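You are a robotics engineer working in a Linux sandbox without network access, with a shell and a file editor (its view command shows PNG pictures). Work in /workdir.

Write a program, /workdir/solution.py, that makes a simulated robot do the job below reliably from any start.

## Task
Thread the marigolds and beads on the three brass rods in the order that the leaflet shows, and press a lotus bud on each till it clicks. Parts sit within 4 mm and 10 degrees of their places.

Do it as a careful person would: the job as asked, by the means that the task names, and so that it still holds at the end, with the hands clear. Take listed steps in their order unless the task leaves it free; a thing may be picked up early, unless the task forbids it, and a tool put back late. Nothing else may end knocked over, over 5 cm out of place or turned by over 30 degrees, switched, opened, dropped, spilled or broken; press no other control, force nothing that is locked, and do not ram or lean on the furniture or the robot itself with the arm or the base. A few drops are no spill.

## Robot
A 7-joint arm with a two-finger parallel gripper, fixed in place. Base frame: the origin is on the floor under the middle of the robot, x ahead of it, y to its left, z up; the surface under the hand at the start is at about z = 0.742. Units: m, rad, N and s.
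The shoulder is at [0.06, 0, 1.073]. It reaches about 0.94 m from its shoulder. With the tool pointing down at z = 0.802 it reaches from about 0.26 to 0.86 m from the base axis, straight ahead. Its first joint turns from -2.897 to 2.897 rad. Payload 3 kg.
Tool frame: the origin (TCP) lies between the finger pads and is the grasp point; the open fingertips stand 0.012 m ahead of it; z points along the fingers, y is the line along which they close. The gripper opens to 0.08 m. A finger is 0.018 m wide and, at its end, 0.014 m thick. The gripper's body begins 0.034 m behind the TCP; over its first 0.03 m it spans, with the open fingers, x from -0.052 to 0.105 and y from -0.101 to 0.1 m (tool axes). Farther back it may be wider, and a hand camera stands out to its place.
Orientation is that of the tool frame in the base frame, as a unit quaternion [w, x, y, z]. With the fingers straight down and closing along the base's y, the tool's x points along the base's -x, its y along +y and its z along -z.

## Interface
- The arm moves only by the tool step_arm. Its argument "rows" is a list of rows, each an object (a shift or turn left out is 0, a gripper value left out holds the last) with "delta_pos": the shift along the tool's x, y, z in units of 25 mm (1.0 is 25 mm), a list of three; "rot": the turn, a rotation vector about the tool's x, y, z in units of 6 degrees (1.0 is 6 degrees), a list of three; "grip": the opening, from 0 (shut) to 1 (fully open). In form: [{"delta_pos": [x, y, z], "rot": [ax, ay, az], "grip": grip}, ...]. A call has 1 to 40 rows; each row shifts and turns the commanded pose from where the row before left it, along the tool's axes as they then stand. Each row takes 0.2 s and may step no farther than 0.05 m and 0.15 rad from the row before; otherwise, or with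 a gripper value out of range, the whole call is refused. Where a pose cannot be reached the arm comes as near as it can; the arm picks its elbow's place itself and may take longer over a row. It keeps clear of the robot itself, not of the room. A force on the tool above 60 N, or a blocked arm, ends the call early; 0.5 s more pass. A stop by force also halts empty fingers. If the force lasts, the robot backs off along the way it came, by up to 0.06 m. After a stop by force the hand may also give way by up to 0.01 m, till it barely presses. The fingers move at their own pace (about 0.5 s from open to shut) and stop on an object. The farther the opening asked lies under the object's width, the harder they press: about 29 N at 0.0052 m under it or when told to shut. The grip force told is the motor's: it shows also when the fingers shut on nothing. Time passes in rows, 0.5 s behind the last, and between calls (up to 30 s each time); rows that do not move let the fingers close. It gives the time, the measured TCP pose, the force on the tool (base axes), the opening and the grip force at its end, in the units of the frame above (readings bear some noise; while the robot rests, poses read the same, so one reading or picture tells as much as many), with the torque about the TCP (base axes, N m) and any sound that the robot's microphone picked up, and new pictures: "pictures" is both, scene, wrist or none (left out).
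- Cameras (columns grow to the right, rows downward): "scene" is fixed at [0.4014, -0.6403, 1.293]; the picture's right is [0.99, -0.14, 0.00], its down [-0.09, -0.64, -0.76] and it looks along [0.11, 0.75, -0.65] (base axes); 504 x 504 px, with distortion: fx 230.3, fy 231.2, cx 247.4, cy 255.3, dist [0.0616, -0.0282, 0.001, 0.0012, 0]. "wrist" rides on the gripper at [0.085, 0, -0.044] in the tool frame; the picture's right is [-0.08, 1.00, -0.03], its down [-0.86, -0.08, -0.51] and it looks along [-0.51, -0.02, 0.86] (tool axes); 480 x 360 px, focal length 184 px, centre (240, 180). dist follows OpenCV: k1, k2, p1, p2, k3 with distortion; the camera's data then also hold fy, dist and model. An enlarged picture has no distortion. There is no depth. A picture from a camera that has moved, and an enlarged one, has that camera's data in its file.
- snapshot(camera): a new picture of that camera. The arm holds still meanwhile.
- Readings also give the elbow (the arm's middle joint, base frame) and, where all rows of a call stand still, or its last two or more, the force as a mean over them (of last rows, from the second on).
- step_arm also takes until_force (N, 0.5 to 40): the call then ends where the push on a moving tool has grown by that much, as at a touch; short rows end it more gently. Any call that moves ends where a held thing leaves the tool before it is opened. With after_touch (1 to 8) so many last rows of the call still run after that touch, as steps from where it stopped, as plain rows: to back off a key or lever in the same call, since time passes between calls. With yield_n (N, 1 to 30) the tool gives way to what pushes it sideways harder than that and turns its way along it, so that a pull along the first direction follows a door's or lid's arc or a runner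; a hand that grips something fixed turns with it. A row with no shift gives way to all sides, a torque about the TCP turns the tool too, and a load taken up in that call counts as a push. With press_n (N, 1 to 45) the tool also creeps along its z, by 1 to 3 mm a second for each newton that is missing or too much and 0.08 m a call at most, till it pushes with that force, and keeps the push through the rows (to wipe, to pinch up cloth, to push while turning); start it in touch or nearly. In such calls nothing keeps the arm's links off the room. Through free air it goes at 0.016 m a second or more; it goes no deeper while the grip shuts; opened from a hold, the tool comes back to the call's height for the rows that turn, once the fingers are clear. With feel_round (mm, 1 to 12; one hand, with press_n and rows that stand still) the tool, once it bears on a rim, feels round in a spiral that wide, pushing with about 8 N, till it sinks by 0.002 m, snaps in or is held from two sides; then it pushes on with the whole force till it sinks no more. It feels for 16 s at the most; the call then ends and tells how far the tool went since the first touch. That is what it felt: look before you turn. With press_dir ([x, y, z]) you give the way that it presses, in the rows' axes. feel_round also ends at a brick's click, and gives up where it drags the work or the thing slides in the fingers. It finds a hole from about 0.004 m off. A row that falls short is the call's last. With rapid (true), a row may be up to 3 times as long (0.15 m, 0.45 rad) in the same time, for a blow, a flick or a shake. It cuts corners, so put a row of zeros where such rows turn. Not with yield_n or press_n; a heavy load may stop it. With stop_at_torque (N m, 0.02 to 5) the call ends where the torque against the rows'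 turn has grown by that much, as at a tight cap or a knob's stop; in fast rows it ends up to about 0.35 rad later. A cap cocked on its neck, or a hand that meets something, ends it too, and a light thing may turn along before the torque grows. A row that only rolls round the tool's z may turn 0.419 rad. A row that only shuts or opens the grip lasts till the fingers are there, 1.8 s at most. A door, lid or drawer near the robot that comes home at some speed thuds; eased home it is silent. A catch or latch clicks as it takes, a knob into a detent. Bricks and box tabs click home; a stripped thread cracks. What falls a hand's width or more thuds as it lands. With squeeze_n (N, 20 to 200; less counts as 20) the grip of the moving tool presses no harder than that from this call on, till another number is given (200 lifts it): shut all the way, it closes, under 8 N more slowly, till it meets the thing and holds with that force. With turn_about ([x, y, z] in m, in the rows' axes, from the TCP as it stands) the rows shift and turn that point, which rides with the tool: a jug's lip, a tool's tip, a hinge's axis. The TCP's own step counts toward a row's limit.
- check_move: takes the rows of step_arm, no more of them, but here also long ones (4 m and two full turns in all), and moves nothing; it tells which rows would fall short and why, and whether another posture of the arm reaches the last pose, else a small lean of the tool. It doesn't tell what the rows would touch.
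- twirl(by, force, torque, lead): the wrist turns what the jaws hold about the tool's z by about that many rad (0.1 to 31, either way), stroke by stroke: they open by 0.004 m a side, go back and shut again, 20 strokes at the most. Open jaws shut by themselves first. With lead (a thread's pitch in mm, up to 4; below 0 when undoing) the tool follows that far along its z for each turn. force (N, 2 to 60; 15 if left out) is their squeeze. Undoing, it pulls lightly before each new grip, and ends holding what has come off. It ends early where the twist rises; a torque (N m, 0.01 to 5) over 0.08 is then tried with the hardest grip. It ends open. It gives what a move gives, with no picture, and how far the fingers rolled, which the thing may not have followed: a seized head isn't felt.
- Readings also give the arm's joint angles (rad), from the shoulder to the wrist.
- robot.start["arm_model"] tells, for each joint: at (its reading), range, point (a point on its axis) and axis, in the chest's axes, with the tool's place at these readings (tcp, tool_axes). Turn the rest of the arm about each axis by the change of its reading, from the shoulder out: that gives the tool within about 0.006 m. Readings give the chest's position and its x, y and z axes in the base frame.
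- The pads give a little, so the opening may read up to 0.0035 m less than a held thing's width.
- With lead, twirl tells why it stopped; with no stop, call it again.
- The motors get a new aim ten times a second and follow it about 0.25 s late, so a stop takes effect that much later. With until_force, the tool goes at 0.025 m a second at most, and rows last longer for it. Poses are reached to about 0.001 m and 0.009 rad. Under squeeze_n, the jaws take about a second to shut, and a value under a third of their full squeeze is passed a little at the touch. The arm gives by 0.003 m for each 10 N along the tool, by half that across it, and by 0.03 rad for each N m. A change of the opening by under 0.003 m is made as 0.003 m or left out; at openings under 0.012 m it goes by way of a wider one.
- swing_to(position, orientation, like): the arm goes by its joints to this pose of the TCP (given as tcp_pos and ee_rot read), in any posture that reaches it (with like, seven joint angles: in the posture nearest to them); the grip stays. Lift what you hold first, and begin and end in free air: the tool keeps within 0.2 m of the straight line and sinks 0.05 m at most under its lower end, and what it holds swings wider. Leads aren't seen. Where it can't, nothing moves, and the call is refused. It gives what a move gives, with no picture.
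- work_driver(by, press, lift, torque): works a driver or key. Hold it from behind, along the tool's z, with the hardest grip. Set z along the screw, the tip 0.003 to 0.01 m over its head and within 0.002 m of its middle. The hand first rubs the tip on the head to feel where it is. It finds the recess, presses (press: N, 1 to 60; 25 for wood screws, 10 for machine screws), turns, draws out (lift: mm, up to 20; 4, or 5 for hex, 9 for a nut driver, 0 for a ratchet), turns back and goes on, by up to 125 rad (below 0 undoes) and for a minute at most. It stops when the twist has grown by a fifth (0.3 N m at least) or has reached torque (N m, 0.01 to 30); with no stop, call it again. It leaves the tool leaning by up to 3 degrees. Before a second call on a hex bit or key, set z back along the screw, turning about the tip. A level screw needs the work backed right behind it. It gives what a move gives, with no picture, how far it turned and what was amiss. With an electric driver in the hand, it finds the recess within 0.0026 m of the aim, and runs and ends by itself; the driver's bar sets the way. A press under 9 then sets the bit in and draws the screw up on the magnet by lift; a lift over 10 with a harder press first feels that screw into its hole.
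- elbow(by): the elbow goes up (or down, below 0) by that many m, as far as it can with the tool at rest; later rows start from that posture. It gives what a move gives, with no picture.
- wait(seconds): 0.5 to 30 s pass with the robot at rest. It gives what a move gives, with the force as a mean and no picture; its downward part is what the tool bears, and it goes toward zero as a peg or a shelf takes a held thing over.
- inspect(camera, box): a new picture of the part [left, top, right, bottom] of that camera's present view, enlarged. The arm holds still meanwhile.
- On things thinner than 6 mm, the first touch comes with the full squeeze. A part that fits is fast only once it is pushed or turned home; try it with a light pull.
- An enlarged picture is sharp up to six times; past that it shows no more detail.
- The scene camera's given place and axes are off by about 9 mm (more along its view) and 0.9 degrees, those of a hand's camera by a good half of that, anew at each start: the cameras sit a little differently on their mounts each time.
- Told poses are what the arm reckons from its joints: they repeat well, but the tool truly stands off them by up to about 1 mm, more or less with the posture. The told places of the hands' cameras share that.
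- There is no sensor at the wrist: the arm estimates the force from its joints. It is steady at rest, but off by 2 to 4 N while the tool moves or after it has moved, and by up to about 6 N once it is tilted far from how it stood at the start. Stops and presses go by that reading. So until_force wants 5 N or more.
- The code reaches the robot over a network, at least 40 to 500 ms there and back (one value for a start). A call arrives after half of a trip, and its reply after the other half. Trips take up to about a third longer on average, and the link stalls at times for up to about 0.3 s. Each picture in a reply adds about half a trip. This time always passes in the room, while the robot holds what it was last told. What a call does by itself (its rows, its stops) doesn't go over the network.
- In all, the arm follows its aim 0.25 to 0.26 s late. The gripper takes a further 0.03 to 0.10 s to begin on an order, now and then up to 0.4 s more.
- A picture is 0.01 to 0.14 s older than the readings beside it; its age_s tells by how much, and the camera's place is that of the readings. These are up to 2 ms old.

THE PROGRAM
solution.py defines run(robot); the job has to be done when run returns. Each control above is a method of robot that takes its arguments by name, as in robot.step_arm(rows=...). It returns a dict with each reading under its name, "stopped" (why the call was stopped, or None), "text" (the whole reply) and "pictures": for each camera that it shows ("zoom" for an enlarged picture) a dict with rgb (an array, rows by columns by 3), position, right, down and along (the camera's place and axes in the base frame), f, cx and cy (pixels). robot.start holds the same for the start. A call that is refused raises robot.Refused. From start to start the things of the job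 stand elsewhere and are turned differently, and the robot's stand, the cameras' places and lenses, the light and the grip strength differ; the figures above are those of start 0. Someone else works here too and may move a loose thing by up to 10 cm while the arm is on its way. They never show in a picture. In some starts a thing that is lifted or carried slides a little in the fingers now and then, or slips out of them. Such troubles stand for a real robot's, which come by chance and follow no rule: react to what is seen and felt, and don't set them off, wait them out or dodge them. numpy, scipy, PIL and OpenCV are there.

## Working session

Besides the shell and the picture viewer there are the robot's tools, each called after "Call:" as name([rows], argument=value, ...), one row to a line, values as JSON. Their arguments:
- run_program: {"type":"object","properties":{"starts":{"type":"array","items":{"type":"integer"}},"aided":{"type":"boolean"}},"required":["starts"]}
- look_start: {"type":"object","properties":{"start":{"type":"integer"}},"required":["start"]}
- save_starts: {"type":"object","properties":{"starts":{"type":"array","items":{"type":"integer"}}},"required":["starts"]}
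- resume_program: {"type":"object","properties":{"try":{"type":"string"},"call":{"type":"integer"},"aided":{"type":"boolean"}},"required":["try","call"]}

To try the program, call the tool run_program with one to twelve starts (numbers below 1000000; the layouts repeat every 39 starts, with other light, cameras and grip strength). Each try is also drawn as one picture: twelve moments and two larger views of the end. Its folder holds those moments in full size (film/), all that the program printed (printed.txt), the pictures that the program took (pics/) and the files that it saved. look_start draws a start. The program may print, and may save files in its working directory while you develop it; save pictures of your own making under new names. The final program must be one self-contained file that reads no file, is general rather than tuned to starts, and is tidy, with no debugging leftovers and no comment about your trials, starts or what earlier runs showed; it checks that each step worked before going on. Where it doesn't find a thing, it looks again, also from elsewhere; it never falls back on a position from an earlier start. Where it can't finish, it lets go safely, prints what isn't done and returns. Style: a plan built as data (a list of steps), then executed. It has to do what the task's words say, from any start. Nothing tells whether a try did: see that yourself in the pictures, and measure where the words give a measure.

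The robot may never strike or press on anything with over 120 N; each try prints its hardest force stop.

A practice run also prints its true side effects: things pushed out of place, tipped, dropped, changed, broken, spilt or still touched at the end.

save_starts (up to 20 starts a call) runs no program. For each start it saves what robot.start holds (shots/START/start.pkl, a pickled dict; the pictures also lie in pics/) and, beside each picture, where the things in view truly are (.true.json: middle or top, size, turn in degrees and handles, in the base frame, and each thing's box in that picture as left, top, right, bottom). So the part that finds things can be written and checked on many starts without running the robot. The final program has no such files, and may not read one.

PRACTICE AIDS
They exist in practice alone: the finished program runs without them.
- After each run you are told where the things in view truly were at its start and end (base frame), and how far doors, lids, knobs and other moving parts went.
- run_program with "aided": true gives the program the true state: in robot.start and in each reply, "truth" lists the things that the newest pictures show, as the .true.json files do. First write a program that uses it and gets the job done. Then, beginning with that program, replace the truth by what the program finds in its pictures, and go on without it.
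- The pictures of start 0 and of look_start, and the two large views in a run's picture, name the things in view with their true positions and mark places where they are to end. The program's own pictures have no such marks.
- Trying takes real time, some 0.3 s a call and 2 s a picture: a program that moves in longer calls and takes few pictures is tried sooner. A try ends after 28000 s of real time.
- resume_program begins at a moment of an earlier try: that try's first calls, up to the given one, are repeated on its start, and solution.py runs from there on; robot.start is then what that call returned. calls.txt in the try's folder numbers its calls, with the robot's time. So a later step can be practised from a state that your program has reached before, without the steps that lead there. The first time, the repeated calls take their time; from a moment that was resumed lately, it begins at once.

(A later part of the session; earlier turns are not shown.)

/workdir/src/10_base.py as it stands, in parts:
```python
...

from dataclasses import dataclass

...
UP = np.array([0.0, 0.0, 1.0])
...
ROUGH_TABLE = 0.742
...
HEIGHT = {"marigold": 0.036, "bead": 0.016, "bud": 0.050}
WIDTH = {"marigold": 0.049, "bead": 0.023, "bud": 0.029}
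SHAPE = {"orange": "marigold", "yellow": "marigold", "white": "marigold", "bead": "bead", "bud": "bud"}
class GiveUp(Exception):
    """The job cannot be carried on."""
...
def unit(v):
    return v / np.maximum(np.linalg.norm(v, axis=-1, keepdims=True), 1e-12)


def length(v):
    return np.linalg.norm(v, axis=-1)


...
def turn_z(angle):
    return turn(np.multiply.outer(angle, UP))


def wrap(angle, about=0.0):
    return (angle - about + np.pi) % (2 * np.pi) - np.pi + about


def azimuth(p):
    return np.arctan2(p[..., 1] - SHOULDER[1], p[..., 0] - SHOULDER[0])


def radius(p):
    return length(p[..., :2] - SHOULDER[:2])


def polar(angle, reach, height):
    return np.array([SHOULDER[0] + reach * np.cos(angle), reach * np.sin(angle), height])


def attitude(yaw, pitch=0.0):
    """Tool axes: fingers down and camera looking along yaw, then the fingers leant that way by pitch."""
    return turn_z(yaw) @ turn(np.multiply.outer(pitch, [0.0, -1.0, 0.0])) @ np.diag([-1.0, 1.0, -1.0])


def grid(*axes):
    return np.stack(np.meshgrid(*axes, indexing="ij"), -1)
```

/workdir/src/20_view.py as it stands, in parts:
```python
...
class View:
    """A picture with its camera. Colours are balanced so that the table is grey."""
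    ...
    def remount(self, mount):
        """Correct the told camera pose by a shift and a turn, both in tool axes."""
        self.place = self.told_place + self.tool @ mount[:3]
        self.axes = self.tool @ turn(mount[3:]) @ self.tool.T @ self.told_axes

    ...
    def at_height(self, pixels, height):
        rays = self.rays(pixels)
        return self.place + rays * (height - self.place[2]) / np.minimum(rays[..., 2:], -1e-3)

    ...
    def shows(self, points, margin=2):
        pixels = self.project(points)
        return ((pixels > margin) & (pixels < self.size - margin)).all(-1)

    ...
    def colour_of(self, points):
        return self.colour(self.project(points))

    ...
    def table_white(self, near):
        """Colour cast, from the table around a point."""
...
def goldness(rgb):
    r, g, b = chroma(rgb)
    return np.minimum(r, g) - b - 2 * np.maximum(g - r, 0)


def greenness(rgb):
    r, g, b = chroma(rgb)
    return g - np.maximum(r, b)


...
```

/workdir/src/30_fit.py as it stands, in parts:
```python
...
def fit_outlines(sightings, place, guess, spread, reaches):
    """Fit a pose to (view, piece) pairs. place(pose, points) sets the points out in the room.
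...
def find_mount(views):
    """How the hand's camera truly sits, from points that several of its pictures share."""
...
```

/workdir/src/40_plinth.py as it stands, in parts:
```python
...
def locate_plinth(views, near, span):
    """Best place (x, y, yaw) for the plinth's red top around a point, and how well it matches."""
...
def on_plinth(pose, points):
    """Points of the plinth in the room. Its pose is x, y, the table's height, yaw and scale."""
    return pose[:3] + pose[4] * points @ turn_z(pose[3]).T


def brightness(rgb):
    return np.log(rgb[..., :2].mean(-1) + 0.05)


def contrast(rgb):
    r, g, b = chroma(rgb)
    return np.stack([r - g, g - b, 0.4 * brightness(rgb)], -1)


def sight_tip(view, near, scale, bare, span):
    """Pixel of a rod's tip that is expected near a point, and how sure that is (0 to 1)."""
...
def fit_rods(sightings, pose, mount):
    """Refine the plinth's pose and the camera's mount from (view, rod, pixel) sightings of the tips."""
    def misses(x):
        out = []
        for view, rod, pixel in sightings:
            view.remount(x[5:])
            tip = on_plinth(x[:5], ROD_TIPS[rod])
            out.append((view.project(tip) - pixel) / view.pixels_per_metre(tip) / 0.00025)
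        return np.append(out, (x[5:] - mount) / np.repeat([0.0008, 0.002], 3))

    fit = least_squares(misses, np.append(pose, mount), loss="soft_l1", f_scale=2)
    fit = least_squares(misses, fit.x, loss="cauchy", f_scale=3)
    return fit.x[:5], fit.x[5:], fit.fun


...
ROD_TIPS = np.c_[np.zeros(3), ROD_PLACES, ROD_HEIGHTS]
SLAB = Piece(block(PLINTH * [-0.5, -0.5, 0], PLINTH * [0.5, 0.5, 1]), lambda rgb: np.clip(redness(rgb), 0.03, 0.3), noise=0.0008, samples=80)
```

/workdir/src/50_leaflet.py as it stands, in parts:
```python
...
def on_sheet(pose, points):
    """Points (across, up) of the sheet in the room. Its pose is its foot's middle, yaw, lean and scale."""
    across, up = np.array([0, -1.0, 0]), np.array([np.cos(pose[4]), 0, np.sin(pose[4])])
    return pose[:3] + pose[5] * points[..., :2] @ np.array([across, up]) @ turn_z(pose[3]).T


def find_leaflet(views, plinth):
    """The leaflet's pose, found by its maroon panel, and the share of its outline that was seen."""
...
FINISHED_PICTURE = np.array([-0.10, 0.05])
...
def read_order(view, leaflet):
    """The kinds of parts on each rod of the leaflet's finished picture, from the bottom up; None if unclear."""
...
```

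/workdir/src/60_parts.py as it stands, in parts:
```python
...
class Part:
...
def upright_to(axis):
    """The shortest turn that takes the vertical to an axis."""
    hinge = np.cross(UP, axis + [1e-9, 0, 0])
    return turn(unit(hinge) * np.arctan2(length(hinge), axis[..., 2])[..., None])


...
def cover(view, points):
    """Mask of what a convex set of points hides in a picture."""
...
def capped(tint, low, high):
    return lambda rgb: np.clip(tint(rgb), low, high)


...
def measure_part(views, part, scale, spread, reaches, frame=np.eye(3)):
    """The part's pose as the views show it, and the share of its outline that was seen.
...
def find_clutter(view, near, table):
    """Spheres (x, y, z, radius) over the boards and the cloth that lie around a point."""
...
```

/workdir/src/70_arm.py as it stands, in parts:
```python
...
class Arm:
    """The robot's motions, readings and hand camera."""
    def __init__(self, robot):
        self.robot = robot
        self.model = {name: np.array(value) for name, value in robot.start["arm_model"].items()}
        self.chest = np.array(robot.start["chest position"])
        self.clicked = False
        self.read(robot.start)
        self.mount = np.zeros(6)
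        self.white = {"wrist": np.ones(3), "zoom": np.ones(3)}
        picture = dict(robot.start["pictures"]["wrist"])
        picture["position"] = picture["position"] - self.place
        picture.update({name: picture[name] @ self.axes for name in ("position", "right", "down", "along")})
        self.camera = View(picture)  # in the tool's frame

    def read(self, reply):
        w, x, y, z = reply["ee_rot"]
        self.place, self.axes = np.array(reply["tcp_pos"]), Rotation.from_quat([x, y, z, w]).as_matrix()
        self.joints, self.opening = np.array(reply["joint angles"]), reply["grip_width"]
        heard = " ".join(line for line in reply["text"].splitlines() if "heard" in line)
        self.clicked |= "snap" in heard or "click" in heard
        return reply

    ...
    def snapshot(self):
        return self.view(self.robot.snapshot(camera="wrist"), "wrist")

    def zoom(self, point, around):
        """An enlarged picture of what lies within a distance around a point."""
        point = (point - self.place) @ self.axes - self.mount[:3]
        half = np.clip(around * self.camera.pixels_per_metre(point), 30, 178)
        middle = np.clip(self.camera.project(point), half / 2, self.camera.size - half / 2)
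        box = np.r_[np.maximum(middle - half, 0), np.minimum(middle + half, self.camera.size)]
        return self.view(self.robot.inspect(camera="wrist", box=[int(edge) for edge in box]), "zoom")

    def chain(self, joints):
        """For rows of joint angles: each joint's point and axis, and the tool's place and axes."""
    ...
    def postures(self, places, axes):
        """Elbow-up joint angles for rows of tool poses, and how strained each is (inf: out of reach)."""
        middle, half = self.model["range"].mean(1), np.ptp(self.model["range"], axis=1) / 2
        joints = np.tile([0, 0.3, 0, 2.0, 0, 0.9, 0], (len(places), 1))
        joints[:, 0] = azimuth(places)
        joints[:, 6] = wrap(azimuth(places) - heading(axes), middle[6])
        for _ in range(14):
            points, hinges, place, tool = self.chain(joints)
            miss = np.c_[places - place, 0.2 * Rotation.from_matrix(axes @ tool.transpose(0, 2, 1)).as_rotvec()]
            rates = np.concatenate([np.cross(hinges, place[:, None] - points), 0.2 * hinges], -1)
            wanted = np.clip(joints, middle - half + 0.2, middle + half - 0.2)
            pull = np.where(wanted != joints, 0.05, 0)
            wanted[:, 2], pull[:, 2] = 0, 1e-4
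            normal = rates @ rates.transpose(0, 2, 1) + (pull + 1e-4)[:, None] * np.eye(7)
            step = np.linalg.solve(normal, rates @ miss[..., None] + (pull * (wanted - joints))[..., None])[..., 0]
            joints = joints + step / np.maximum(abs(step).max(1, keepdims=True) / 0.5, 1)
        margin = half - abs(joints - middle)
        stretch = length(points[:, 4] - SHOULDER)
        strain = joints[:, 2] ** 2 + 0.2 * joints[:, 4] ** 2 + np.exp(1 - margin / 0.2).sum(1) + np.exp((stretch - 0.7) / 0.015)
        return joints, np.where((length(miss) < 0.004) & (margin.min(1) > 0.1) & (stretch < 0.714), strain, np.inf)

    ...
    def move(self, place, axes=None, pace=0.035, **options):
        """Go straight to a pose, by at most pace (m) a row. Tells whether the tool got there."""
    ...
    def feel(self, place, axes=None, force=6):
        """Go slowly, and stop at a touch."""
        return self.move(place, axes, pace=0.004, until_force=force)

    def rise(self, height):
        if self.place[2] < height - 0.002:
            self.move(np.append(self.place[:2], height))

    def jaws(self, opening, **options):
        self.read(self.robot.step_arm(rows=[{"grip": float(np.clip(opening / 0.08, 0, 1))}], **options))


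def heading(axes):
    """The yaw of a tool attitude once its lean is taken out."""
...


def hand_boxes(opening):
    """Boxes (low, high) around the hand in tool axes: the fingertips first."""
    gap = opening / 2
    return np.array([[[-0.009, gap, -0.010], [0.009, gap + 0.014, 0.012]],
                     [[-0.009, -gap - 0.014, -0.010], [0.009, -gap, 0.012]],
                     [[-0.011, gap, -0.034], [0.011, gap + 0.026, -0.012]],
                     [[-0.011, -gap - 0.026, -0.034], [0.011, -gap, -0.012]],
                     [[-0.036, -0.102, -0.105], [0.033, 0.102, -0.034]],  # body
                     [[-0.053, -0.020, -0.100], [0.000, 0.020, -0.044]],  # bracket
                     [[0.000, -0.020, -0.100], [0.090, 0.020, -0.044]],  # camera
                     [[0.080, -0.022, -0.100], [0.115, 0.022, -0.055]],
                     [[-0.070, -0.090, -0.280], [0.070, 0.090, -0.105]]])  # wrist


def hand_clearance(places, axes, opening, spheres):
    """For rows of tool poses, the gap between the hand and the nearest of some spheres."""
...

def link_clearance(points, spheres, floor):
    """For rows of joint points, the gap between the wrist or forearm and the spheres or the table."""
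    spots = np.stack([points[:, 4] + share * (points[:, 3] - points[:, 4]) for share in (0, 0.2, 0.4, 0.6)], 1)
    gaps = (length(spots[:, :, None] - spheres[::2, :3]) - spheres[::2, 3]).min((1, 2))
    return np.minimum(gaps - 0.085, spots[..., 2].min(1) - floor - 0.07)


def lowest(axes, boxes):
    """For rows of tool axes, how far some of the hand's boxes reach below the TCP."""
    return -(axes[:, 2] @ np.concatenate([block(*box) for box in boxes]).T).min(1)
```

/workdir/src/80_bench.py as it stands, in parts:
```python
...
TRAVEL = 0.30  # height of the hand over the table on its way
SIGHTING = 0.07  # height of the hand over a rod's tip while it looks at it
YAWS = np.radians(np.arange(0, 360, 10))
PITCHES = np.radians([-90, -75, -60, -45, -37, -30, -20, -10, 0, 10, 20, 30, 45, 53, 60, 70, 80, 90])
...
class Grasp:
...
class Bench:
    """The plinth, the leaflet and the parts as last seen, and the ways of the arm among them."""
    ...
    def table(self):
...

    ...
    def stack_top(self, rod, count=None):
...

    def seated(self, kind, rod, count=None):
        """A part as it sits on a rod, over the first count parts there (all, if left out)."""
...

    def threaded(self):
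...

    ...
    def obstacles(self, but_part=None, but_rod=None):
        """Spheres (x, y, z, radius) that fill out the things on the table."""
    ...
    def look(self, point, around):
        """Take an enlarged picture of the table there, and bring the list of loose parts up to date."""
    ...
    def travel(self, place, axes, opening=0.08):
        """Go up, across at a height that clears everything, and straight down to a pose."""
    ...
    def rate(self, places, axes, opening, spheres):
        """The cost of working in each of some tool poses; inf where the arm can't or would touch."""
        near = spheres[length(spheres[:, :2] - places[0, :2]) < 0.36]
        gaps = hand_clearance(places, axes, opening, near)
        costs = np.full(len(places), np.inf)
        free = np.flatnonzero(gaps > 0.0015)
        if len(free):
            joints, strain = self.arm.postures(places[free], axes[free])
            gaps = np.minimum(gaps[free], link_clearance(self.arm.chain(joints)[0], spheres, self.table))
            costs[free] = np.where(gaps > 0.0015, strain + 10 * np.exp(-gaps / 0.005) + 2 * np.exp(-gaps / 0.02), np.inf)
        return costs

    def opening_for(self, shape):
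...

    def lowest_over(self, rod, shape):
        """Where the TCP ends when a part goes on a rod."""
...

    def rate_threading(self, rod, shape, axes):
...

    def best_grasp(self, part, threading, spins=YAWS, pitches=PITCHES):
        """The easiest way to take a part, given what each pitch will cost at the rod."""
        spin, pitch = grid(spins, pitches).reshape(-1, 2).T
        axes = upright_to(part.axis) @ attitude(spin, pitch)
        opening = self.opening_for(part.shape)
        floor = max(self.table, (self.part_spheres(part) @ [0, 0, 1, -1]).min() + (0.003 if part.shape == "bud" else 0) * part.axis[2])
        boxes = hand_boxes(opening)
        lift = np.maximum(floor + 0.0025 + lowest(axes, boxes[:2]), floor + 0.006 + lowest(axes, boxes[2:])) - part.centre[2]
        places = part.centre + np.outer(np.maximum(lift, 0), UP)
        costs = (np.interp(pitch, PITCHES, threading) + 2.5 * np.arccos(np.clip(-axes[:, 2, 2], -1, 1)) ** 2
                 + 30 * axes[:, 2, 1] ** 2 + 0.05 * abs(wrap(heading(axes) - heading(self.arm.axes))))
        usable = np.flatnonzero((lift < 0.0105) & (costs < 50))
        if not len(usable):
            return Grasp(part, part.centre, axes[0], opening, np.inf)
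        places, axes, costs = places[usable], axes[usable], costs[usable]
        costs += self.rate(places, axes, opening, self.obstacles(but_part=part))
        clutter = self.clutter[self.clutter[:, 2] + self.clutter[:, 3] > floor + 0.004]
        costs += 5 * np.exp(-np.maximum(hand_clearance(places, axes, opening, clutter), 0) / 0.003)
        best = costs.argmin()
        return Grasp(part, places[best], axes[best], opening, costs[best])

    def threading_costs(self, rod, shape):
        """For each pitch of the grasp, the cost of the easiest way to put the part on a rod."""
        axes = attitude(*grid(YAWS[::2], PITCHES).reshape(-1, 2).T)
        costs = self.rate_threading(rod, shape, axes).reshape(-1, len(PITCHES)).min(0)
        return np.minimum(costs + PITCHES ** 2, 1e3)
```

View /workdir/view/a.png

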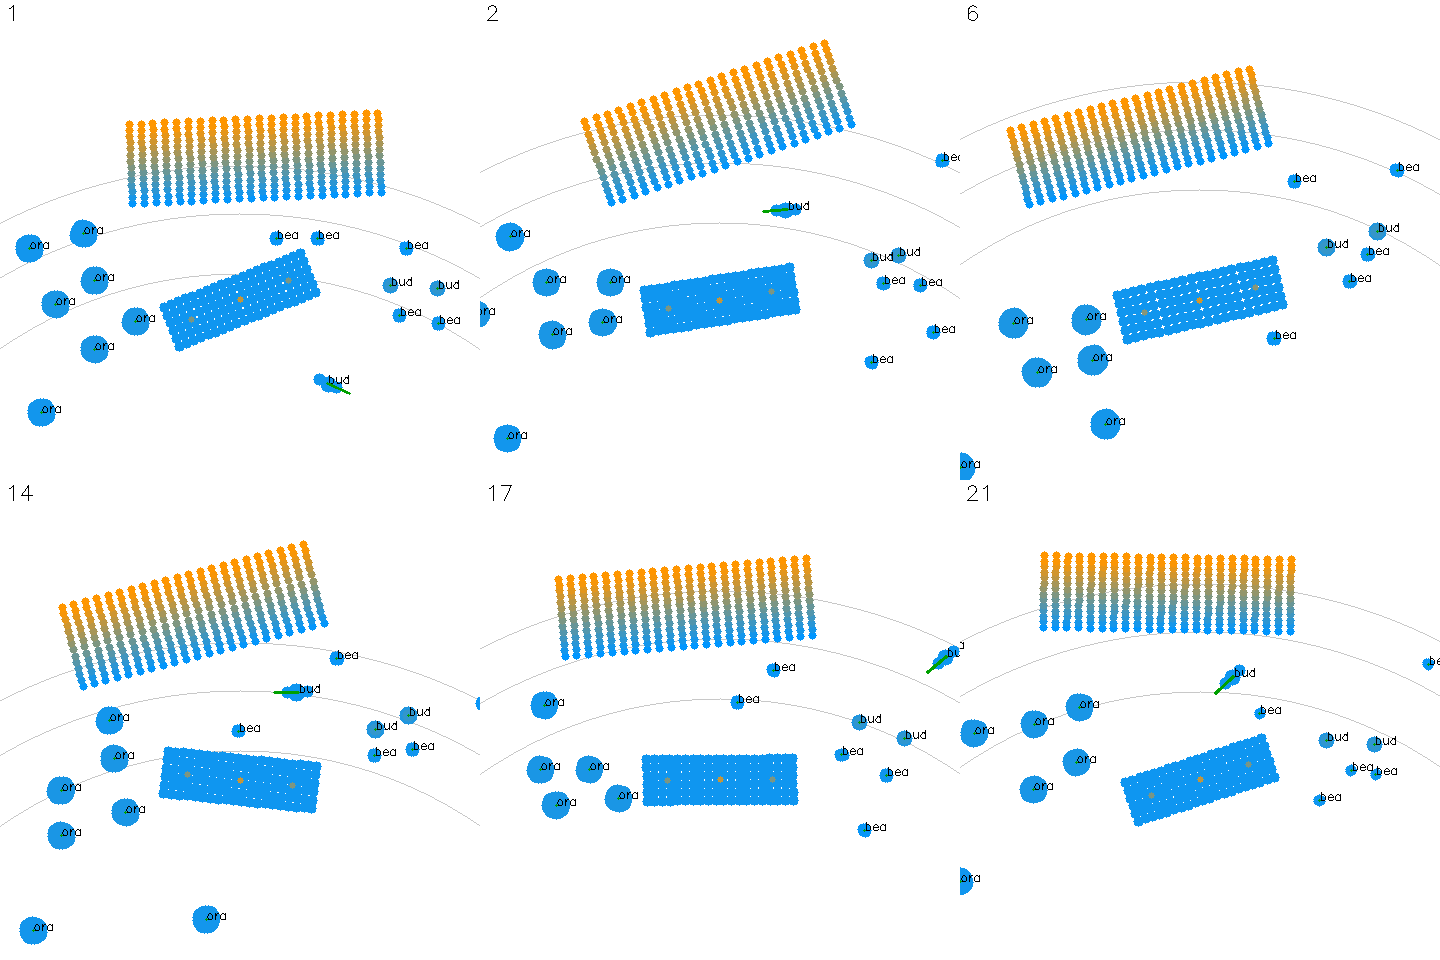

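```bash
cd /workdir && python - <<'E'
s=open('src/70_arm.py').read()
s=s.replace('''                     [[-0.036, -0.102, -0.105], [0.033, 0.102, -0.034]],  # body''','''                     [[-0.034, -0.102, -0.155], [0.032, 0.102, -0.034]],  # body''')
s=s.replace("[[-0.070, -0.090, -0.280], [0.070, 0.090, -0.105]]","[[-0.046, -0.046, -0.290], [0.046, 0.046, -0.100]]")
s=s[:s.index('def link_clearance')]+'''def link_clearance(points, hinges, spheres, floor):
    """For rows of joint points and axes, the gap between the wrist or forearm and the spheres or the table."""
    wrist, forearm = points[:, 4], unit(points[:, 3] - points[:, 4])
    spots = np.stack([wrist + along * forearm + aside * hinges[:, 5]
                      for along, aside in ((0, 0), (0, 0.07), (0.07, 0.06), (0.16, 0.02), (0.24, 0))], 1)
    gaps = (length(spots[:, :, None] - spheres[:, :3]) - spheres[:, 3]).min((1, 2))
    return np.minimum(gaps, spots[..., 2].min(1) - floor) - 0.068


'''+s[s.index('def lowest'):]
s=s.replace("stretch < 0.714","stretch < 0.7165")
open('src/70_arm.py','w').write(s)

s=open('src/80_bench.py').read()
s=s.replace("link_clearance(self.arm.chain(joints)[0], spheres, self.table))","link_clearance(*self.arm.chain(joints)[:2], tall, self.table))")
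s=s.replace('''        gaps = hand_clearance(places, axes, opening, near)
''','''        tall = spheres[spheres[:, 2] > self.table + 0.02]
        gaps = hand_clearance(places, axes, opening, near)
''')
s=s[:s.index('    def best_grasp')]+'''    def threading_costs(self, rod, shape):
        """For each pitch of the grasp, the cost of the easiest way to put the part on a rod."""
        axes = attitude(*grid(YAWS[::2], PITCHES).reshape(-1, 2).T)
        costs = self.rate_threading(rod, shape, axes).reshape(-1, len(PITCHES)).min(0)
        return np.minimum(costs + PITCHES ** 2, 1e3)

    def underside(self, part):
        upright = part.axis[2] ** 2
        return max(self.table, part.centre[2] - self.scale / 2 * (upright * HEIGHT[part.shape] + (1 - upright) * WIDTH[part.shape]))

    def best_grasp(self, part, axes, costs, opening):
        """The cheapest of some tool attitudes for taking a part where it lies."""
        floor, boxes = self.underside(part), hand_boxes(opening)
        lift = floor + np.maximum(0.0025 + lowest(axes, boxes[:2]), 0.006 + lowest(axes, boxes[2:])) - part.centre[2]
        places = part.centre + np.maximum(lift, 0)[:, None] * (UP - 0.3 * axes[:, :, 2] * [1, 1, 0])
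        costs = (costs + 2.5 * np.arccos(np.clip(-axes[:, 2, 2], -1, 1)) ** 2 + 30 * axes[:, 2, 1] ** 2
                 + 0.05 * abs(wrap(heading(axes) - heading(self.arm.axes))))
        usable = np.flatnonzero((lift < 0.0108) & (costs < 50))
        if not len(usable):
            return Grasp(part, part.centre, axes[0], opening, np.inf)
        places, axes, costs = places[usable], axes[usable], costs[usable]
        costs += self.rate(places, axes, opening, self.obstacles(but_part=part))
        clutter = self.clutter[self.clutter[:, 2] + self.clutter[:, 3] > floor + 0.004]
        costs += 5 * np.exp(-np.maximum(hand_clearance(places, axes, opening, clutter), 0) / 0.003)
        best = costs.argmin()
        return Grasp(part, places[best], axes[best], opening, costs[best])

    def grasp_to_thread(self, part, threading):
        """A grasp square across the part's axis, given what each pitch will cost at the rod."""
        spin, pitch = grid(YAWS + azimuth(part.centre), PITCHES).reshape(-1, 2).T
        axes = upright_to(part.axis) @ attitude(spin, pitch)
        return self.best_grasp(part, axes, np.interp(pitch, PITCHES, threading), self.opening_for(part.shape))

    def grasp_to_shift(self, part):
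        """Any grasp that will do to take the part elsewhere on the table."""
        axes = attitude(*grid(YAWS + azimuth(part.centre), PITCHES).reshape(-1, 2).T)
        askew = abs(axes[:, :, 1] @ part.axis)
        square = self.best_grasp(part, axes, np.where(askew < 0.2, 0, np.inf), self.opening_for(part.shape))
        return min(square, self.best_grasp(part, axes, 2 + 4 * askew, 0.07), key=lambda grasp: grasp.cost)

    def free_spots(self, view):
        """Places with bare table all round that a picture shows, the handiest first."""
        cell = 0.01
        points = grid(np.arange(-0.2, 0.8, cell), np.arange(-0.8, 0.8, cell), [self.table])[:, :, 0]
        rgb = view.colour_of(points)
        usual = np.median(brightness(rgb)[view.shows(points) & (length(points - self.plinth[:3]) < 0.25)])
        bare = view.shows(points) & (length(contrast(rgb)[..., :2]) < 0.06) & (abs(brightness(rgb) - usual) < 0.3)
        bare &= (points - self.plinth[:3]) @ turn_z(azimuth(self.plinth))[:, 0] > -0.26
        room = ndimage.distance_transform_edt(ndimage.binary_closing(bare)) * cell
        keep = (room > 0.045) & (radius(points) > 0.32) & (radius(points) < 0.68)
        spots, things = points[keep], self.obstacles()
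        apart = (length(spots[:, None, :2] - things[:, :2]) - things[:, 3]).min(1, initial=1)
        merit = np.minimum(room[keep], 0.08) + np.minimum(apart, 0.13) - 0.1 * abs(radius(spots) - 0.5)
        return [spots[k] for k in np.argsort(-merit) if apart[k] > 0.05]


'''
open('src/80_bench.py','w').write(s)
E
cat > src/90_job.py <<'E'
# ---------------------------------------------------------------- the job

HOVER = 0.05  # height over a grasp from which the part is measured
AWKWARD = 9.0  # cost of a grasp above which the part is first put somewhere handier
PROBES = np.array([[0, 0], [1, 0], [-1, 0], [0, 1], [0, -1], [2, 0], [-2, 0]]) * 0.0024


class Job:
    """The steps that a plan is made of."""

    def __init__(self, robot):
        self.robot = robot
        self.arm = Arm(robot)
        self.bench = Bench(self.arm)
        self.order = None

    # ---- getting to know the table

    def view_from(self, place, yaw, pitch):
        self.bench.travel(place, attitude(yaw, pitch))
        return self.arm.snapshot()

    def spot_plinth(self):
        """Roughly where the plinth stands (x, y, yaw)."""
        arm, home = self.arm, azimuth(self.arm.place)
        scene = View(self.robot.snapshot(camera="scene")["pictures"]["scene"])
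        scene.white = scene.table_white(arm.place)
        for aside in (0, -0.6, 0.6):
            view = self.view_from(polar(home + aside, 0.45, 1.18), home + aside, -0.12)
            if aside == 0 and self.bench.plinth is None:
                view.white = arm.white["wrist"] = view.table_white(arm.place)
                arm.white["zoom"] = arm.zoom(polar(home, 0.5, ROUGH_TABLE), 0.4).table_white(arm.place)
            spot, match = locate_plinth([scene, view], polar(home + aside, 0.5, ROUGH_TABLE), 0.65)
            if match > 0.4:
                return spot
        raise GiveUp("the plinth is nowhere to be seen")

    def measure_plinth(self):
        """Find the plinth, and measure it and the camera's mount from all round. Gives the pictures."""
        arm, bench = self.arm, self.bench
        for _ in range(3):
            spot = self.spot_plinth()
            way, reach = azimuth(spot), radius(spot)
            views, zooms = [], []
            for aside, nearer, height, yaw, pitch in ((0.3, 0.08, 0.38, 0, -0.1), (0, 0.03, 0.30, -0.9, 0),
                                                      (0, 0.07, 0.31, 0, 0.3), (0, 0.05, 0.30, 0, -0.3),
                                                      (0, 0.03, 0.30, 0.9, 0), (-0.3, 0.08, 0.38, 0, -0.1)):
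                views.append(self.view_from(polar(way + aside, reach - nearer, ROUGH_TABLE + height), way + yaw, pitch))
                spot, _ = locate_plinth(views, np.append(spot[:2], ROUGH_TABLE), 0.06)
                pose = np.array([spot[0], spot[1], ROUGH_TABLE, spot[2], 1])
                if not aside:
                    zooms += [(arm.zoom(on_plinth(pose, ROD_TIPS[rod]), 0.035), rod) for rod in range(3)]
            mount = find_mount(views)
            for view in views + [view for view, _ in zooms]:
                view.remount(mount)
            pose, _ = fit_outlines([(view, SLAB) for view in views], on_plinth, pose,
                                   np.array([0.02, 0.02, 0.02, 0.1, 0.1]), (0.015, 0.006, 0.003))
            tips = [(view, rod, *sight_tip(view, on_plinth(pose, ROD_TIPS[rod]), pose[4], 0.02, 0.012)) for view, rod in zooms]
            tips = [tip[:3] for tip in tips if tip[3] > 0.7]
            if len(tips) >= 8:
                pose, mount, misses = fit_rods(tips, pose, mount)
                log('plinth', pose, mount * 1000, misses * 1000)  #DEV
                if np.sum(misses < 0.0008) >= 8:
                    bench.plinth, arm.mount = pose, mount
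                    return views
        raise GiveUp("the rods could not be measured")

    def read_leaflet(self, views):
        arm, bench = self.arm, self.bench
        for aside, back in ((0, 0.12), (0.06, 0.16), (-0.06, 0.10), (0, 0.2)):
            bench.leaflet, seen = find_leaflet(views[-5:], bench.plinth)
            picture, yaw = on_sheet(bench.leaflet, FINISHED_PICTURE), bench.leaflet[3]
            place = picture + turn_z(yaw) @ [-back, aside, 0]
            place = polar(azimuth(place), min(radius(place), 0.72), bench.table + TRAVEL + 0.02)
            views = views + [self.view_from(place, yaw, 0.1)]
            self.order = read_order(arm.zoom(picture, 0.075), bench.leaflet)
            log('leaflet', bench.leaflet, seen, self.order)  #DEV
            if self.order:
                return
        raise GiveUp("the leaflet could not be read")

    def missing(self):
        """The kinds that are still needed and have not been seen on the table."""
        needed = Counter(kind for stack in self.order for kind in stack + ["bud"])
        return needed - Counter(part.kind for part in self.bench.loose + self.bench.threaded())

    def survey(self):
        """Look over the table, from ever more places, till every part is accounted for."""
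        arm, bench = self.arm, self.bench
        stops = [(aside, 0.52, 0, -0.15, (0.40, 0.62, 0.80)) for aside in (0.8, 0.4, 0, -0.4, -0.8)]
        stops += [(aside, 0.70, np.pi, -0.45, (0.62, 0.82)) for aside in (-0.9, -0.55, -0.18, 0.18, 0.55, 0.9)]
        stops += [(aside, 0.45, 0, -0.25, (0.30, 0.56, 0.78)) for aside in (1.2, 0.6, 0.2, -0.2, -0.6, -1.2)]
        for aside, reach, yaw, pitch, targets in stops:
            way = azimuth(bench.plinth) + aside
            if self.missing() and bench.travel(polar(way, reach, bench.table + 0.38), attitude(way + yaw, pitch)):
                for target in targets:
                    bench.look(polar(way, target, bench.table), 0.16)
        log('survey', dict(self.missing()), len(bench.loose))  #DEV

    def follow_plinth(self):
        """See from above where the plinth stands now."""
        arm, bench = self.arm, self.bench
        for aside in (0, 0.25, -0.25):
            way = azimuth(bench.plinth)
            view = self.view_from(polar(way + aside, radius(bench.plinth) - 0.08, bench.table + 0.33), way - aside, 0.1)
            spot, match = locate_plinth([view], bench.plinth[:3], 0.15)
            guess = np.array([spot[0], spot[1], bench.table, spot[2], bench.scale])
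            pose, _ = fit_outlines([(view, SLAB)], on_plinth, guess, np.array([0.01, 0.01, 1e-6, 0.1, 1e-6]), (0.012, 0.005, 0.003))
            bench.plinth = pose
            tips = {rod: self.sight_rod(rod, 0.008) for rod in range(3) if "bud" not in bench.stacks[rod]}
            tips = {rod: tip for rod, tip in tips.items() if tip is not None}
            log('follow', match, pose, tips)  #DEV
            if tips:
                pose[:2] += np.mean([tip - bench.tip(rod) for rod, tip in tips.items()], axis=0)[:2]
                return
        raise GiveUp("the plinth has moved and was not found again")

    def sight_rod(self, rod, span):
        """Where the tip of a rod is, if it is seen within span of where it was."""
        bench = self.bench
        tip = bench.tip(rod)
        view = self.arm.zoom(tip, 0.02)
        pixel, score = sight_tip(view, tip, bench.scale, min(0.02, tip[2] - bench.stack_top(rod)[2] - 0.002), span)
        log('tip', rod, round(score, 2), (view.at_height(pixel, tip[2]) - tip) * 1000)  #DEV
        return view.at_height(pixel, tip[2]) if score > 0.7 else None

    # ---- taking parts

    def holds(self, part):
        return abs(self.arm.opening / (self.bench.scale * WIDTH[part.shape]) - 1.15) < 0.65

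    def take(self, part, plan_grasp):
        """Look at a part again, and pick it up. Gives it with its pose in the tool's frame, or None."""
        arm, bench = self.arm, self.bench
        part.setbacks += 1
        grasp = plan_grasp(part)
        top = bench.table + TRAVEL
        yaw = heading(grasp.axes) if np.isfinite(grasp.cost) else azimuth(part.centre)
        bench.travel(polar(azimuth(part.centre), np.clip(radius(part.centre), 0.32, 0.73), top), attitude(yaw, -0.15))
        overview, found = bench.look(part.centre, 0.14)
        found = [other for other in found if other.kind == part.kind and length(other.centre - part.centre) < 0.04]
        if not found:
            log('gone')  #DEV
            bench.loose = [other for other in bench.loose if other is not part]
            return None
        part = min(found, key=lambda other: length(other.centre - part.centre))
        bench.clutter = find_clutter(overview, part.centre, bench.table)

        views = [overview]
        for spread, reaches in (([0.004, 0.004, 0.003, 0.05, 0.05], (0.005, 0.002)), ([0.005] * 3 + [0.1] * 2, (0.006, 0.003, 0.0012))):
            measured, seen = measure_part(views, part, bench.scale, spread, reaches)
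            log('measure', part.kind, len(views), round(seen, 2), measured.centre, measured.axis, ask=measured)  #DEV
            part.centre, part.axis = measured.centre, UP if measured.axis[2] > 0.985 else measured.axis
            if len(views) == 1:
                grasp = plan_grasp(part)
                log('grasp', round(grasp.cost, 1), np.degrees([wrap(heading(grasp.axes) - azimuth(grasp.place), .8), np.arcsin(-grasp.axes[2, 0])]).round(), round(radius(part.centre), 3))  #DEV
                if np.isinf(grasp.cost):
                    return None
                offset = grasp.place - part.centre
                arm.jaws(grasp.opening)
                if not bench.travel(grasp.place + HOVER * UP, grasp.axes):
                    return None
                views.append(arm.zoom(part.centre, WIDTH[part.shape] / 2 + 0.018))
        if seen < 0.5:
            return None

        place = part.centre + offset
        arm.move(place + UP * (HOVER - 0.015), grasp.axes, pace=0.01)
        arm.feel(place, grasp.axes)
        if length(arm.place - place) > 0.003:
            log('blocked', (arm.place - place) * 1000)  #DEV
            return None
        held = Part(part.kind, (part.centre - arm.place) @ arm.axes * [1, 0, 1], unit(part.axis @ arm.axes * [1, 0, 1]))
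        arm.jaws(0, squeeze_n=200 if part.kind == "bud" else 20)
        arm.move(arm.place + HOVER * UP, pace=0.017)
        log('lifted', arm.opening, held.centre * 1000, held.axis)  #DEV
        if not self.holds(part):
            return None
        bench.loose.remove(part)
        return held

    def put_down(self, held, carried, clear):
        """Lay the held part on free table, in the attitude that it was taken in but for the yaw."""
        arm, bench = self.arm, self.bench
        way = azimuth(bench.plinth)
        for aside in (0, 0.6, -0.6):
            for spot in bench.free_spots(self.view_from(polar(way + aside, 0.48, bench.table + 0.38), way + aside, -0.3))[:60:20]:
                axes = turn_z(YAWS) @ carried
                places = np.tile(spot + clear * UP, (len(axes), 1))
                radial = (axes @ held.axis) @ turn_z(azimuth(spot))
                costs = bench.rate(places, axes, 0.07, bench.obstacles()) + 3 * radial[:, 1]
                if np.isfinite(costs.min()) and bench.travel(places[0] + 0.02 * UP, axes[costs.argmin()]):
                    arm.feel(places[0] - 0.001 * UP)
                    if self.holds(held):
                        bench.loose.append(Part(held.kind, arm.place + arm.axes @ held.centre, arm.axes @ held.axis))
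                    arm.jaws(arm.opening + 0.02)
                    arm.move(arm.place + HOVER * UP)
                    return
        raise GiveUp("there is no free place on the table")

    def shift(self, part):
        """Take a part to where it is easier to get at."""
        held = self.take(part, self.bench.grasp_to_shift)
        log('shift', part.kind, held is not None)  #DEV
        if held:
            lying = Part(held.kind, self.arm.place + self.arm.axes @ held.centre, self.arm.axes @ held.axis)
            self.put_down(held, self.arm.axes, self.arm.place[2] - self.bench.underside(lying))

    def make_room(self):
        """While the rods are bare, fetch out the parts that the finished spires would shut in."""
        bench = self.bench
        threading = {shape: bench.threading_costs(1, shape) for shape in HEIGHT}
        loose, stacks = bench.loose, bench.stacks
        bench.loose, bench.stacks = [], [stack + ["bud"] for stack in self.order]
        later = [(part.centre, bench.grasp_to_thread(part, threading[part.shape]).cost) for part in loose]
        bench.loose, bench.stacks = loose, stacks
        log('later', np.round([cost for _, cost in later], 1))  #DEV
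        for centre, cost in later:
            for part in [part for part in bench.loose if cost > AWKWARD and length(part.centre - centre) < 0.015]:
                if bench.grasp_to_shift(part).cost < cost - 2:
                    self.shift(part)

    def fetch(self, kind, rod):
        """Pick up a part of a kind in a way that suits a rod."""
        bench = self.bench
        for _ in range(10):
            if kind in self.missing():
                self.survey()
            parts = [part for part in bench.loose if part.kind == kind]
            if not parts:
                break
            threading = bench.threading_costs(rod, SHAPE[kind])
            grasp = min((bench.grasp_to_thread(part, threading) for part in parts), key=lambda g: g.cost + 3 * g.part.setbacks)
            if np.isfinite(grasp.cost):
                held = self.take(grasp.part, lambda part: bench.grasp_to_thread(part, threading))
                if held:
                    return held
                continue
            nearby = sorted(bench.loose, key=lambda other: min(length(other.centre - part.centre) for part in parts))
            movable = [other for other in nearby[:len(parts) + 2] if np.isfinite(bench.grasp_to_shift(other).cost)]
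            self.shift(movable[0] if movable else grasp.part)
        raise GiveUp(f"no {kind} part could be picked up")

    # ---- putting parts on

    def approach(self, held, rod):
        """Bring the held part upright just over a rod's tip. Gives its pose in the hand, or None if it is lost."""
        arm, bench = self.arm, self.bench
        for _ in range(4):
            axes = turn_z(YAWS) @ upright_to(held.axis).T
            costs = bench.rate_threading(rod, held.shape, axes) + 0.05 * abs(wrap(heading(axes) - heading(arm.axes)))
            axes = axes[costs.argmin()]
            log('thread', round(costs.min(), 1), np.degrees(wrap(heading(axes) - bench.plinth[3])).round())  #DEV
            there = bench.travel(bench.tip(rod) + SIGHTING * UP, attitude(heading(axes)))
            if not self.holds(held):
                return None
            tip = self.sight_rod(rod, 0.005) if there else None
            if tip is None:
                self.follow_plinth()
                continue
            bench.plinth[:3] += tip - bench.tip(rod)
            over = tip + UP * (bench.scale * HEIGHT[held.shape] / 2 + 0.018) - axes @ held.centre
            if axes[2, 2] > -0.98:
                bench.travel(over, axes)
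            arm.move(over, axes, pace=0.015)
            return self.see_in_hand(held)
        raise GiveUp("the rod could not be reached")

    def see_in_hand(self, held):
        arm = self.arm
        if not self.holds(held):
            return None
        part = Part(held.kind, arm.place + arm.axes @ held.centre, arm.axes @ held.axis)
        frame = np.c_[np.cross(arm.axes[:, 1], UP), arm.axes[:, 1], UP]
        view = arm.zoom(part.centre, max(WIDTH[held.shape], HEIGHT[held.shape]) / 2 + 0.01)
        part, seen = measure_part([view], part, self.bench.scale, [0.001, 0.0007, 0.004, 0.03, 0.03], (0.006, 0.003, 0.0012), frame)
        now = Part(held.kind, (part.centre - arm.place) @ arm.axes, part.axis @ arm.axes)
        log('in hand', round(seen, 2), (now.centre - held.centre) * 1000, now.axis - held.axis, ask=part)  #DEV
        return now if seen > 0.4 else held

    def engage(self, held, rod):
        """Lower the held part over the rod's tip, probing around if it lands on the tip. Tells whether it went on."""
        arm, bench = self.arm, self.bench
        half = bench.scale * HEIGHT[held.shape] / 2
        for probe in PROBES:
            upright = arm.axes @ held.axis
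            axes = arm.axes if upright[2] > 0.9993 else upright_to(upright).T @ arm.axes
            tip = bench.tip(rod) + np.c_[np.cross(axes[:, 1], UP), axes[:, 1]] @ probe
            mouth = tip - axes @ (held.centre - half * held.axis)
            depth = 0.007 if held.kind == "bud" else min(mouth[2] - bench.lowest_over(rod, held.shape)[2],
                                                         tip[2] - bench.stack_top(rod)[2] - 0.003)
            arm.move(mouth + 0.008 * UP, axes, pace=0.006)
            arm.move(mouth + 0.004 * UP, axes, pace=0.004)
            arm.feel(mouth - depth * UP, axes)
            log('engage', probe * 1000, (arm.place - mouth) * 1000, round(depth * 1000, 1), arm.opening)  #DEV
            if mouth[2] - arm.place[2] > min(0.012, depth - 0.002):
                return True
            arm.move(arm.place + UP * (mouth[2] + 0.018 - arm.place[2]), axes)
            held = self.see_in_hand(held)
            if held is None:
                return False
        return False

    def let_go(self, shape):
        self.arm.jaws(self.bench.opening_for(shape))
        self.arm.move(self.arm.place + UP * 0.08, pace=0.02)

    def sits_on(self, kind, rod):
        """Whether the hand's camera sees a part of this kind on top of the rod's stack."""
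        bench = self.bench
        part = bench.seated(kind, rod)
        view = self.arm.zoom(part.centre, 0.04)
        image = view.image(1)
        green = greenness(image) > 0.12
        if kind == "bead":
            body = cover(view, part.centre + 0.8 * bench.scale * BEAD_BODY)
            log('sits', (goldness(image[body]) > 0.25).mean().round(2), green[body].mean().round(3), ask=part)  #DEV
            return body.any() and (goldness(image[body]) > 0.25).mean() > 0.5 and green[body].mean() < 0.03
        piece = cover(view, part.centre + bench.scale * EYELET)
        log('sits', green[piece].mean().round(2), ask=part)  #DEV
        return piece.any() and green[piece].mean() > 0.25

    def bring(self, kind, rod):
        """Fetch a part and lower it over a rod's tip. Tells whether it went on."""
        held = self.approach(self.fetch(kind, rod), rod)
        if held is None:
            return False
        if self.engage(held, rod):
            return True
        if self.holds(held):
            self.put_down(held, self.arm.axes, 0.03)
        return False

    def thread(self, kind, rod):
        """Thread one marigold or bead."""
        bench = self.bench
        for _ in range(5):
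            if self.bring(kind, rod):
                self.let_go(SHAPE[kind])
                self.sits_on(kind, rod)
                bench.stacks[rod].append(kind)
                return
        raise GiveUp(f"a {kind} part would not go on")

    def cap(self, rod):
        """Put a bud on a rod and press it till it clicks."""
        arm, bench = self.arm, self.bench
        for _ in range(5):
            arm.clicked = False
            if not self.bring("bud", rod):
                continue
            start, axes = arm.place, arm.axes
            for force in (14, 22, 30):
                if not arm.clicked:
                    arm.move(start - UP * (0.007 + force / 2000), axes, pace=0.002, until_force=force)
                    log('press', force, arm.clicked, (arm.place - start) * 1000)  #DEV
            self.let_go("bud")
            if arm.clicked:
                bench.stacks[rod].append("bud")
                return
            break
        raise GiveUp("a bud would not click home")


def make_plan(order):
    """The steps of the leaflet: layer by layer across the rods, then the buds."""
    plan = [("make_room",)]
    for layer in range(max(map(len, order))):
        plan += [("thread", stack[layer], rod) for rod, stack in enumerate(order) if layer < len(stack)]
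    return plan + [("cap", rod) for rod in (0, 2, 1)]


def run(robot):
    job = Job(robot)
    plan = [("the whole job",)]
    try:
        job.read_leaflet(job.measure_plinth())
        job.survey()
        plan = make_plan(job.order)
        plan = hook(job, plan)  #DEV
        while plan:
            step, *details = plan[0]
            log('STEP', plan[0])  #DEV
            getattr(job, step)(*details)
            plan.pop(0)
        print("All three spires are threaded and capped.")
    except GiveUp as reason:
        print(f"Stopped: {reason}. Not done: {plan}")
    job.arm.rise(job.bench.table + TRAVEL + 0.05)
E
sed -i 's/^from dataclasses import dataclass/from collections import Counter\nfrom dataclasses import dataclass/' src/10_base.py
sed -i 's/return fit.x\[:5\], fit.x\[5:\], fit.fun/return fit.x[:5], fit.x[5:], 0.00025 * length(fit.fun[:-6].reshape(-1, 2))/' src/40_plinth.py
sed -i '/print(\[round(miss/d' src/50_leaflet.py
cat > dev/wrap.py <<'E'


import pickle as _pk, traceback as _tb
np.set_printoptions(precision=3, suppress=True, linewidth=200, legacy='1.25')
_L=[]; _T=[]; _S={'truth':[], 'clock':0, 'all':[]}
def log(*a, ask=None):
    s=' '.join(str(x.round(4 if abs(x).max()<1.2 else 1).tolist()) if isinstance(x,np.ndarray) and x.size else str(x) for x in a)
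    if ask is not None:
        c=[t for t in _S['truth'] if ask.shape in t['name'] and 'board' not in t['name'] and 'leaf' not in t['name']]
        if c:
            t=min(c,key=lambda t:length(ask.centre-t['centre'])); s+=' ERR %s tilt %s'%(((ask.centre-t['centre'])*1000).round(1).tolist(),t['tilt'])
    _T.append('%d %.0fs %s'%(len(_L),_S['clock'],s))
class _Spy:
    def __init__(s,r): s.r=r; s.start=r.start; s.Refused=r.Refused
    def __getattr__(s,n):
        def f(**k):
            try: o=getattr(s.r,n)(**k)
            except s.r.Refused as e: log('REFUSED',n,e); raise
            e={a:b for a,b in o.items() if a not in('pictures','text')}
            e['pictures']={c:dict(p,rgb=cv2.imencode('.png',np.asarray(p['rgb']))[1]) for c,p in (o.get('pictures') or {}).items()}
            _L.append((n,k,e)); _S['clock']=o.get('clock',_S['clock'])
            if e['pictures']: _S['truth']=o.get('truth',[])
            h=[l for l in o['text'].split('\n') if 'heard' in l]
            if o.get('stopped') or h: log('!',n,(o.get('stopped') or '')[:110],h)
            return o
        return f
def hook(job,plan):
    _S['job']=job; b=job.bench
    _S['survey']=dict(plinth=b.plinth.copy(),leaflet=b.leaflet,loose=[(p.kind,p.centre,p.axis) for p in b.loose],mount=job.arm.mount,white=job.arm.white,order=job.order)
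    return PLAN(plan)
PLAN=lambda p:p
_run=run
def run(robot):
    try: _run(_Spy(robot))
    except Exception: print(_tb.format_exc()[-700:]); log('CRASH',_tb.format_exc())
    finally:
        st={a:b for a,b in robot.start.items() if a!='pictures'}
        _pk.dump(dict(calls=_L,start=st,survey=_S.get('survey')),open('log.pkl','wb')); open('log.txt','w').write('\n'.join(_T)+'\n')
E
cat > dev/mk.sh <<'E'
#!/bin/bash
cd /workdir
if [ "$1" = final ]; then cat src/*.py | grep -v '#DEV' > solution.py; else cat src/*.py dev/wrap.py > solution.py; echo "$1" >> solution.py; fi
python -c "import ast;ast.parse(open('solution.py').read())"; wc -l solution.py
E
chmod +x dev/mk.sh; dev/mk.sh 'PLAN=lambda p:[]'; echo "def log(*a,**k): pass" >> dev/S.py
```

```text
1387 solution.py
```

Call:
run_program(starts=[7,8], aided=true)

```text
start 7: the program ran to its end; ended at 37 s after 47 calls; force stops 0; side effects: none; picture: runs/010_start7/film.png
truly, at the start (base frame, m): spire plinth middle [0.443, -0.302, 0.842], turned -122.0 degrees; silk marigold middle [0.522, -0.027, 0.768], turned -25.0 degrees; gilt bead middle [0.5, -0.634, 0.749], turned 20.0 degrees; silk marigold middle [0.582, 0.13, 0.768], turned 48.0 degrees; gilt bead middle [0.291, -0.662, 0.749], turned 4.0 degrees; silk marigold middle [0.479, -0.104, 0.768], turned 44.0 degrees; gilt bead middle [0.352, -0.603, 0.757], turned 76.0 degrees; silk marigold middle [0.589, -0.079, 0.768], turned -36.0 degrees; gilt bead middle [0.379, -0.519, 0.757], turned 76.0 degrees; silk marigold middle [0.768, -0.056, 0.76], turned 127.0 degrees; silk marigold middle [0.548, -0.149, 0.768], turned -50.0 degrees; gilt bead middle [0.595, -0.337, 0.749], turned 129.0 degrees; silk marigold middle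 [0.605, -0.264, 0.76], turned 50.0 degrees; lotus bud middle [0.444, -0.525, 0.775], turned 49.0 degrees; lotus bud middle [0.411, -0.609, 0.775], turned 29.0 degrees; lotus bud middle [0.556, -0.536, 0.756], turned -145.0 degrees
truly, at the end (base frame, m): spire plinth middle [0.443, -0.302, 0.842], turned -122.0 degrees; silk marigold middle [0.522, -0.027, 0.768], turned -25.0 degrees; gilt bead middle [0.5, -0.634, 0.749], turned 20.0 degrees; silk marigold middle [0.582, 0.13, 0.768], turned 48.0 degrees; gilt bead middle [0.291, -0.662, 0.749], turned 4.0 degrees; silk marigold middle [0.479, -0.104, 0.768], turned 44.0 degrees; gilt bead middle [0.352, -0.603, 0.757], turned 76.0 degrees; silk marigold middle [0.589, -0.079, 0.768], turned -36.0 degrees; gilt bead middle [0.379, -0.519, 0.757], turned 76.0 degrees; silk marigold middle [0.768, -0.056, 0.76], turned 127.0 degrees; silk marigold middle [0.548, -0.149, 0.768], turned -50.0 degrees; gilt bead middle [0.595, -0.337, 0.749], turned 129.0 degrees; silk marigold middle [0.605, -0.264, 0.76], turned 50.0 degrees; lotus bud middle [0.444, -0.525, 0.775], turned 49.0 degrees; lotus bud middle [0.411, -0.609, 0.775], turned 29.0 degrees; lotus bud middle [0.556, -0.536, 0.756], turned -145.0 degrees
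All three spires are threaded and capped.

start 8: the program ran to its end; ended at 31 s after 46 calls; force stops 0; side effects: none; picture: runs/010_start8/film.png
truly, at the start (base frame, m): spire plinth middle [0.48, -0.141, 0.833], turned -102.0 degrees; silk marigold middle [0.508, 0.043, 0.759], turned -18.0 degrees; gilt bead middle [0.367, -0.216, 0.741], turned 68.0 degrees; silk marigold middle [0.631, -0.124, 0.752], turned 17.0 degrees; gilt bead middle [0.637, -0.412, 0.741], turned 98.0 degrees; silk marigold middle [0.548, 0.105, 0.759], turned -61.0 degrees; gilt bead middle [0.424, -0.431, 0.749], turned 108.0 degrees; silk marigold middle [0.623, 0.098, 0.759], turned 133.0 degrees; gilt bead middle [0.418, -0.395, 0.749], turned 105.0 degrees; silk marigold middle [0.815, 0.08, 0.752], turned -56.0 degrees; silk marigold middle [0.627, 0.015, 0.759], turned -88.0 degrees; gilt bead middle [0.613, -0.265, 0.741], turned 8.0 degrees; silk marigold middle [0.396, -0.017, 0.752], turned -18.0 degrees; lotus bud middle [0.465, -0.391, 0.766], turned 93.0 degrees; lotus bud middle [0.462, -0.462, 0.766], turned -14.0 degrees; lotus bud middle [0.575, -0.369, 0.748], turned 56.0 degrees
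truly, at the end (base frame, m): spire plinth middle [0.48, -0.141, 0.833], turned -102.0 degrees; silk marigold middle [0.508, 0.043, 0.759], turned -18.0 degrees; gilt bead middle [0.367, -0.216, 0.741], turned 68.0 degrees; silk marigold middle [0.631, -0.124, 0.752], turned 17.0 degrees; gilt bead middle [0.637, -0.412, 0.741], turned 98.0 degrees; silk marigold middle [0.548, 0.105, 0.759], turned -61.0 degrees; gilt bead middle [0.424, -0.431, 0.749], turned 108.0 degrees; silk marigold middle [0.623, 0.098, 0.759], turned 133.0 degrees; gilt bead middle [0.418, -0.395, 0.749], turned 105.0 degrees; silk marigold middle [0.815, 0.08, 0.752], turned -56.0 degrees; silk marigold middle [0.627, 0.015, 0.759], turned -88.0 degrees; gilt bead middle [0.613, -0.265, 0.741], turned 8.0 degrees; silk marigold middle [0.396, -0.017, 0.752], turned -18.0 degrees; lotus bud middle [0.465, -0.391, 0.766], turned 93.0 degrees; lotus bud middle [0.462, -0.462, 0.766], turned -14.0 degrees; lotus bud middle [0.575, -0.369, 0.748], turned 56.0 degrees
All three spires are threaded and capped.
```

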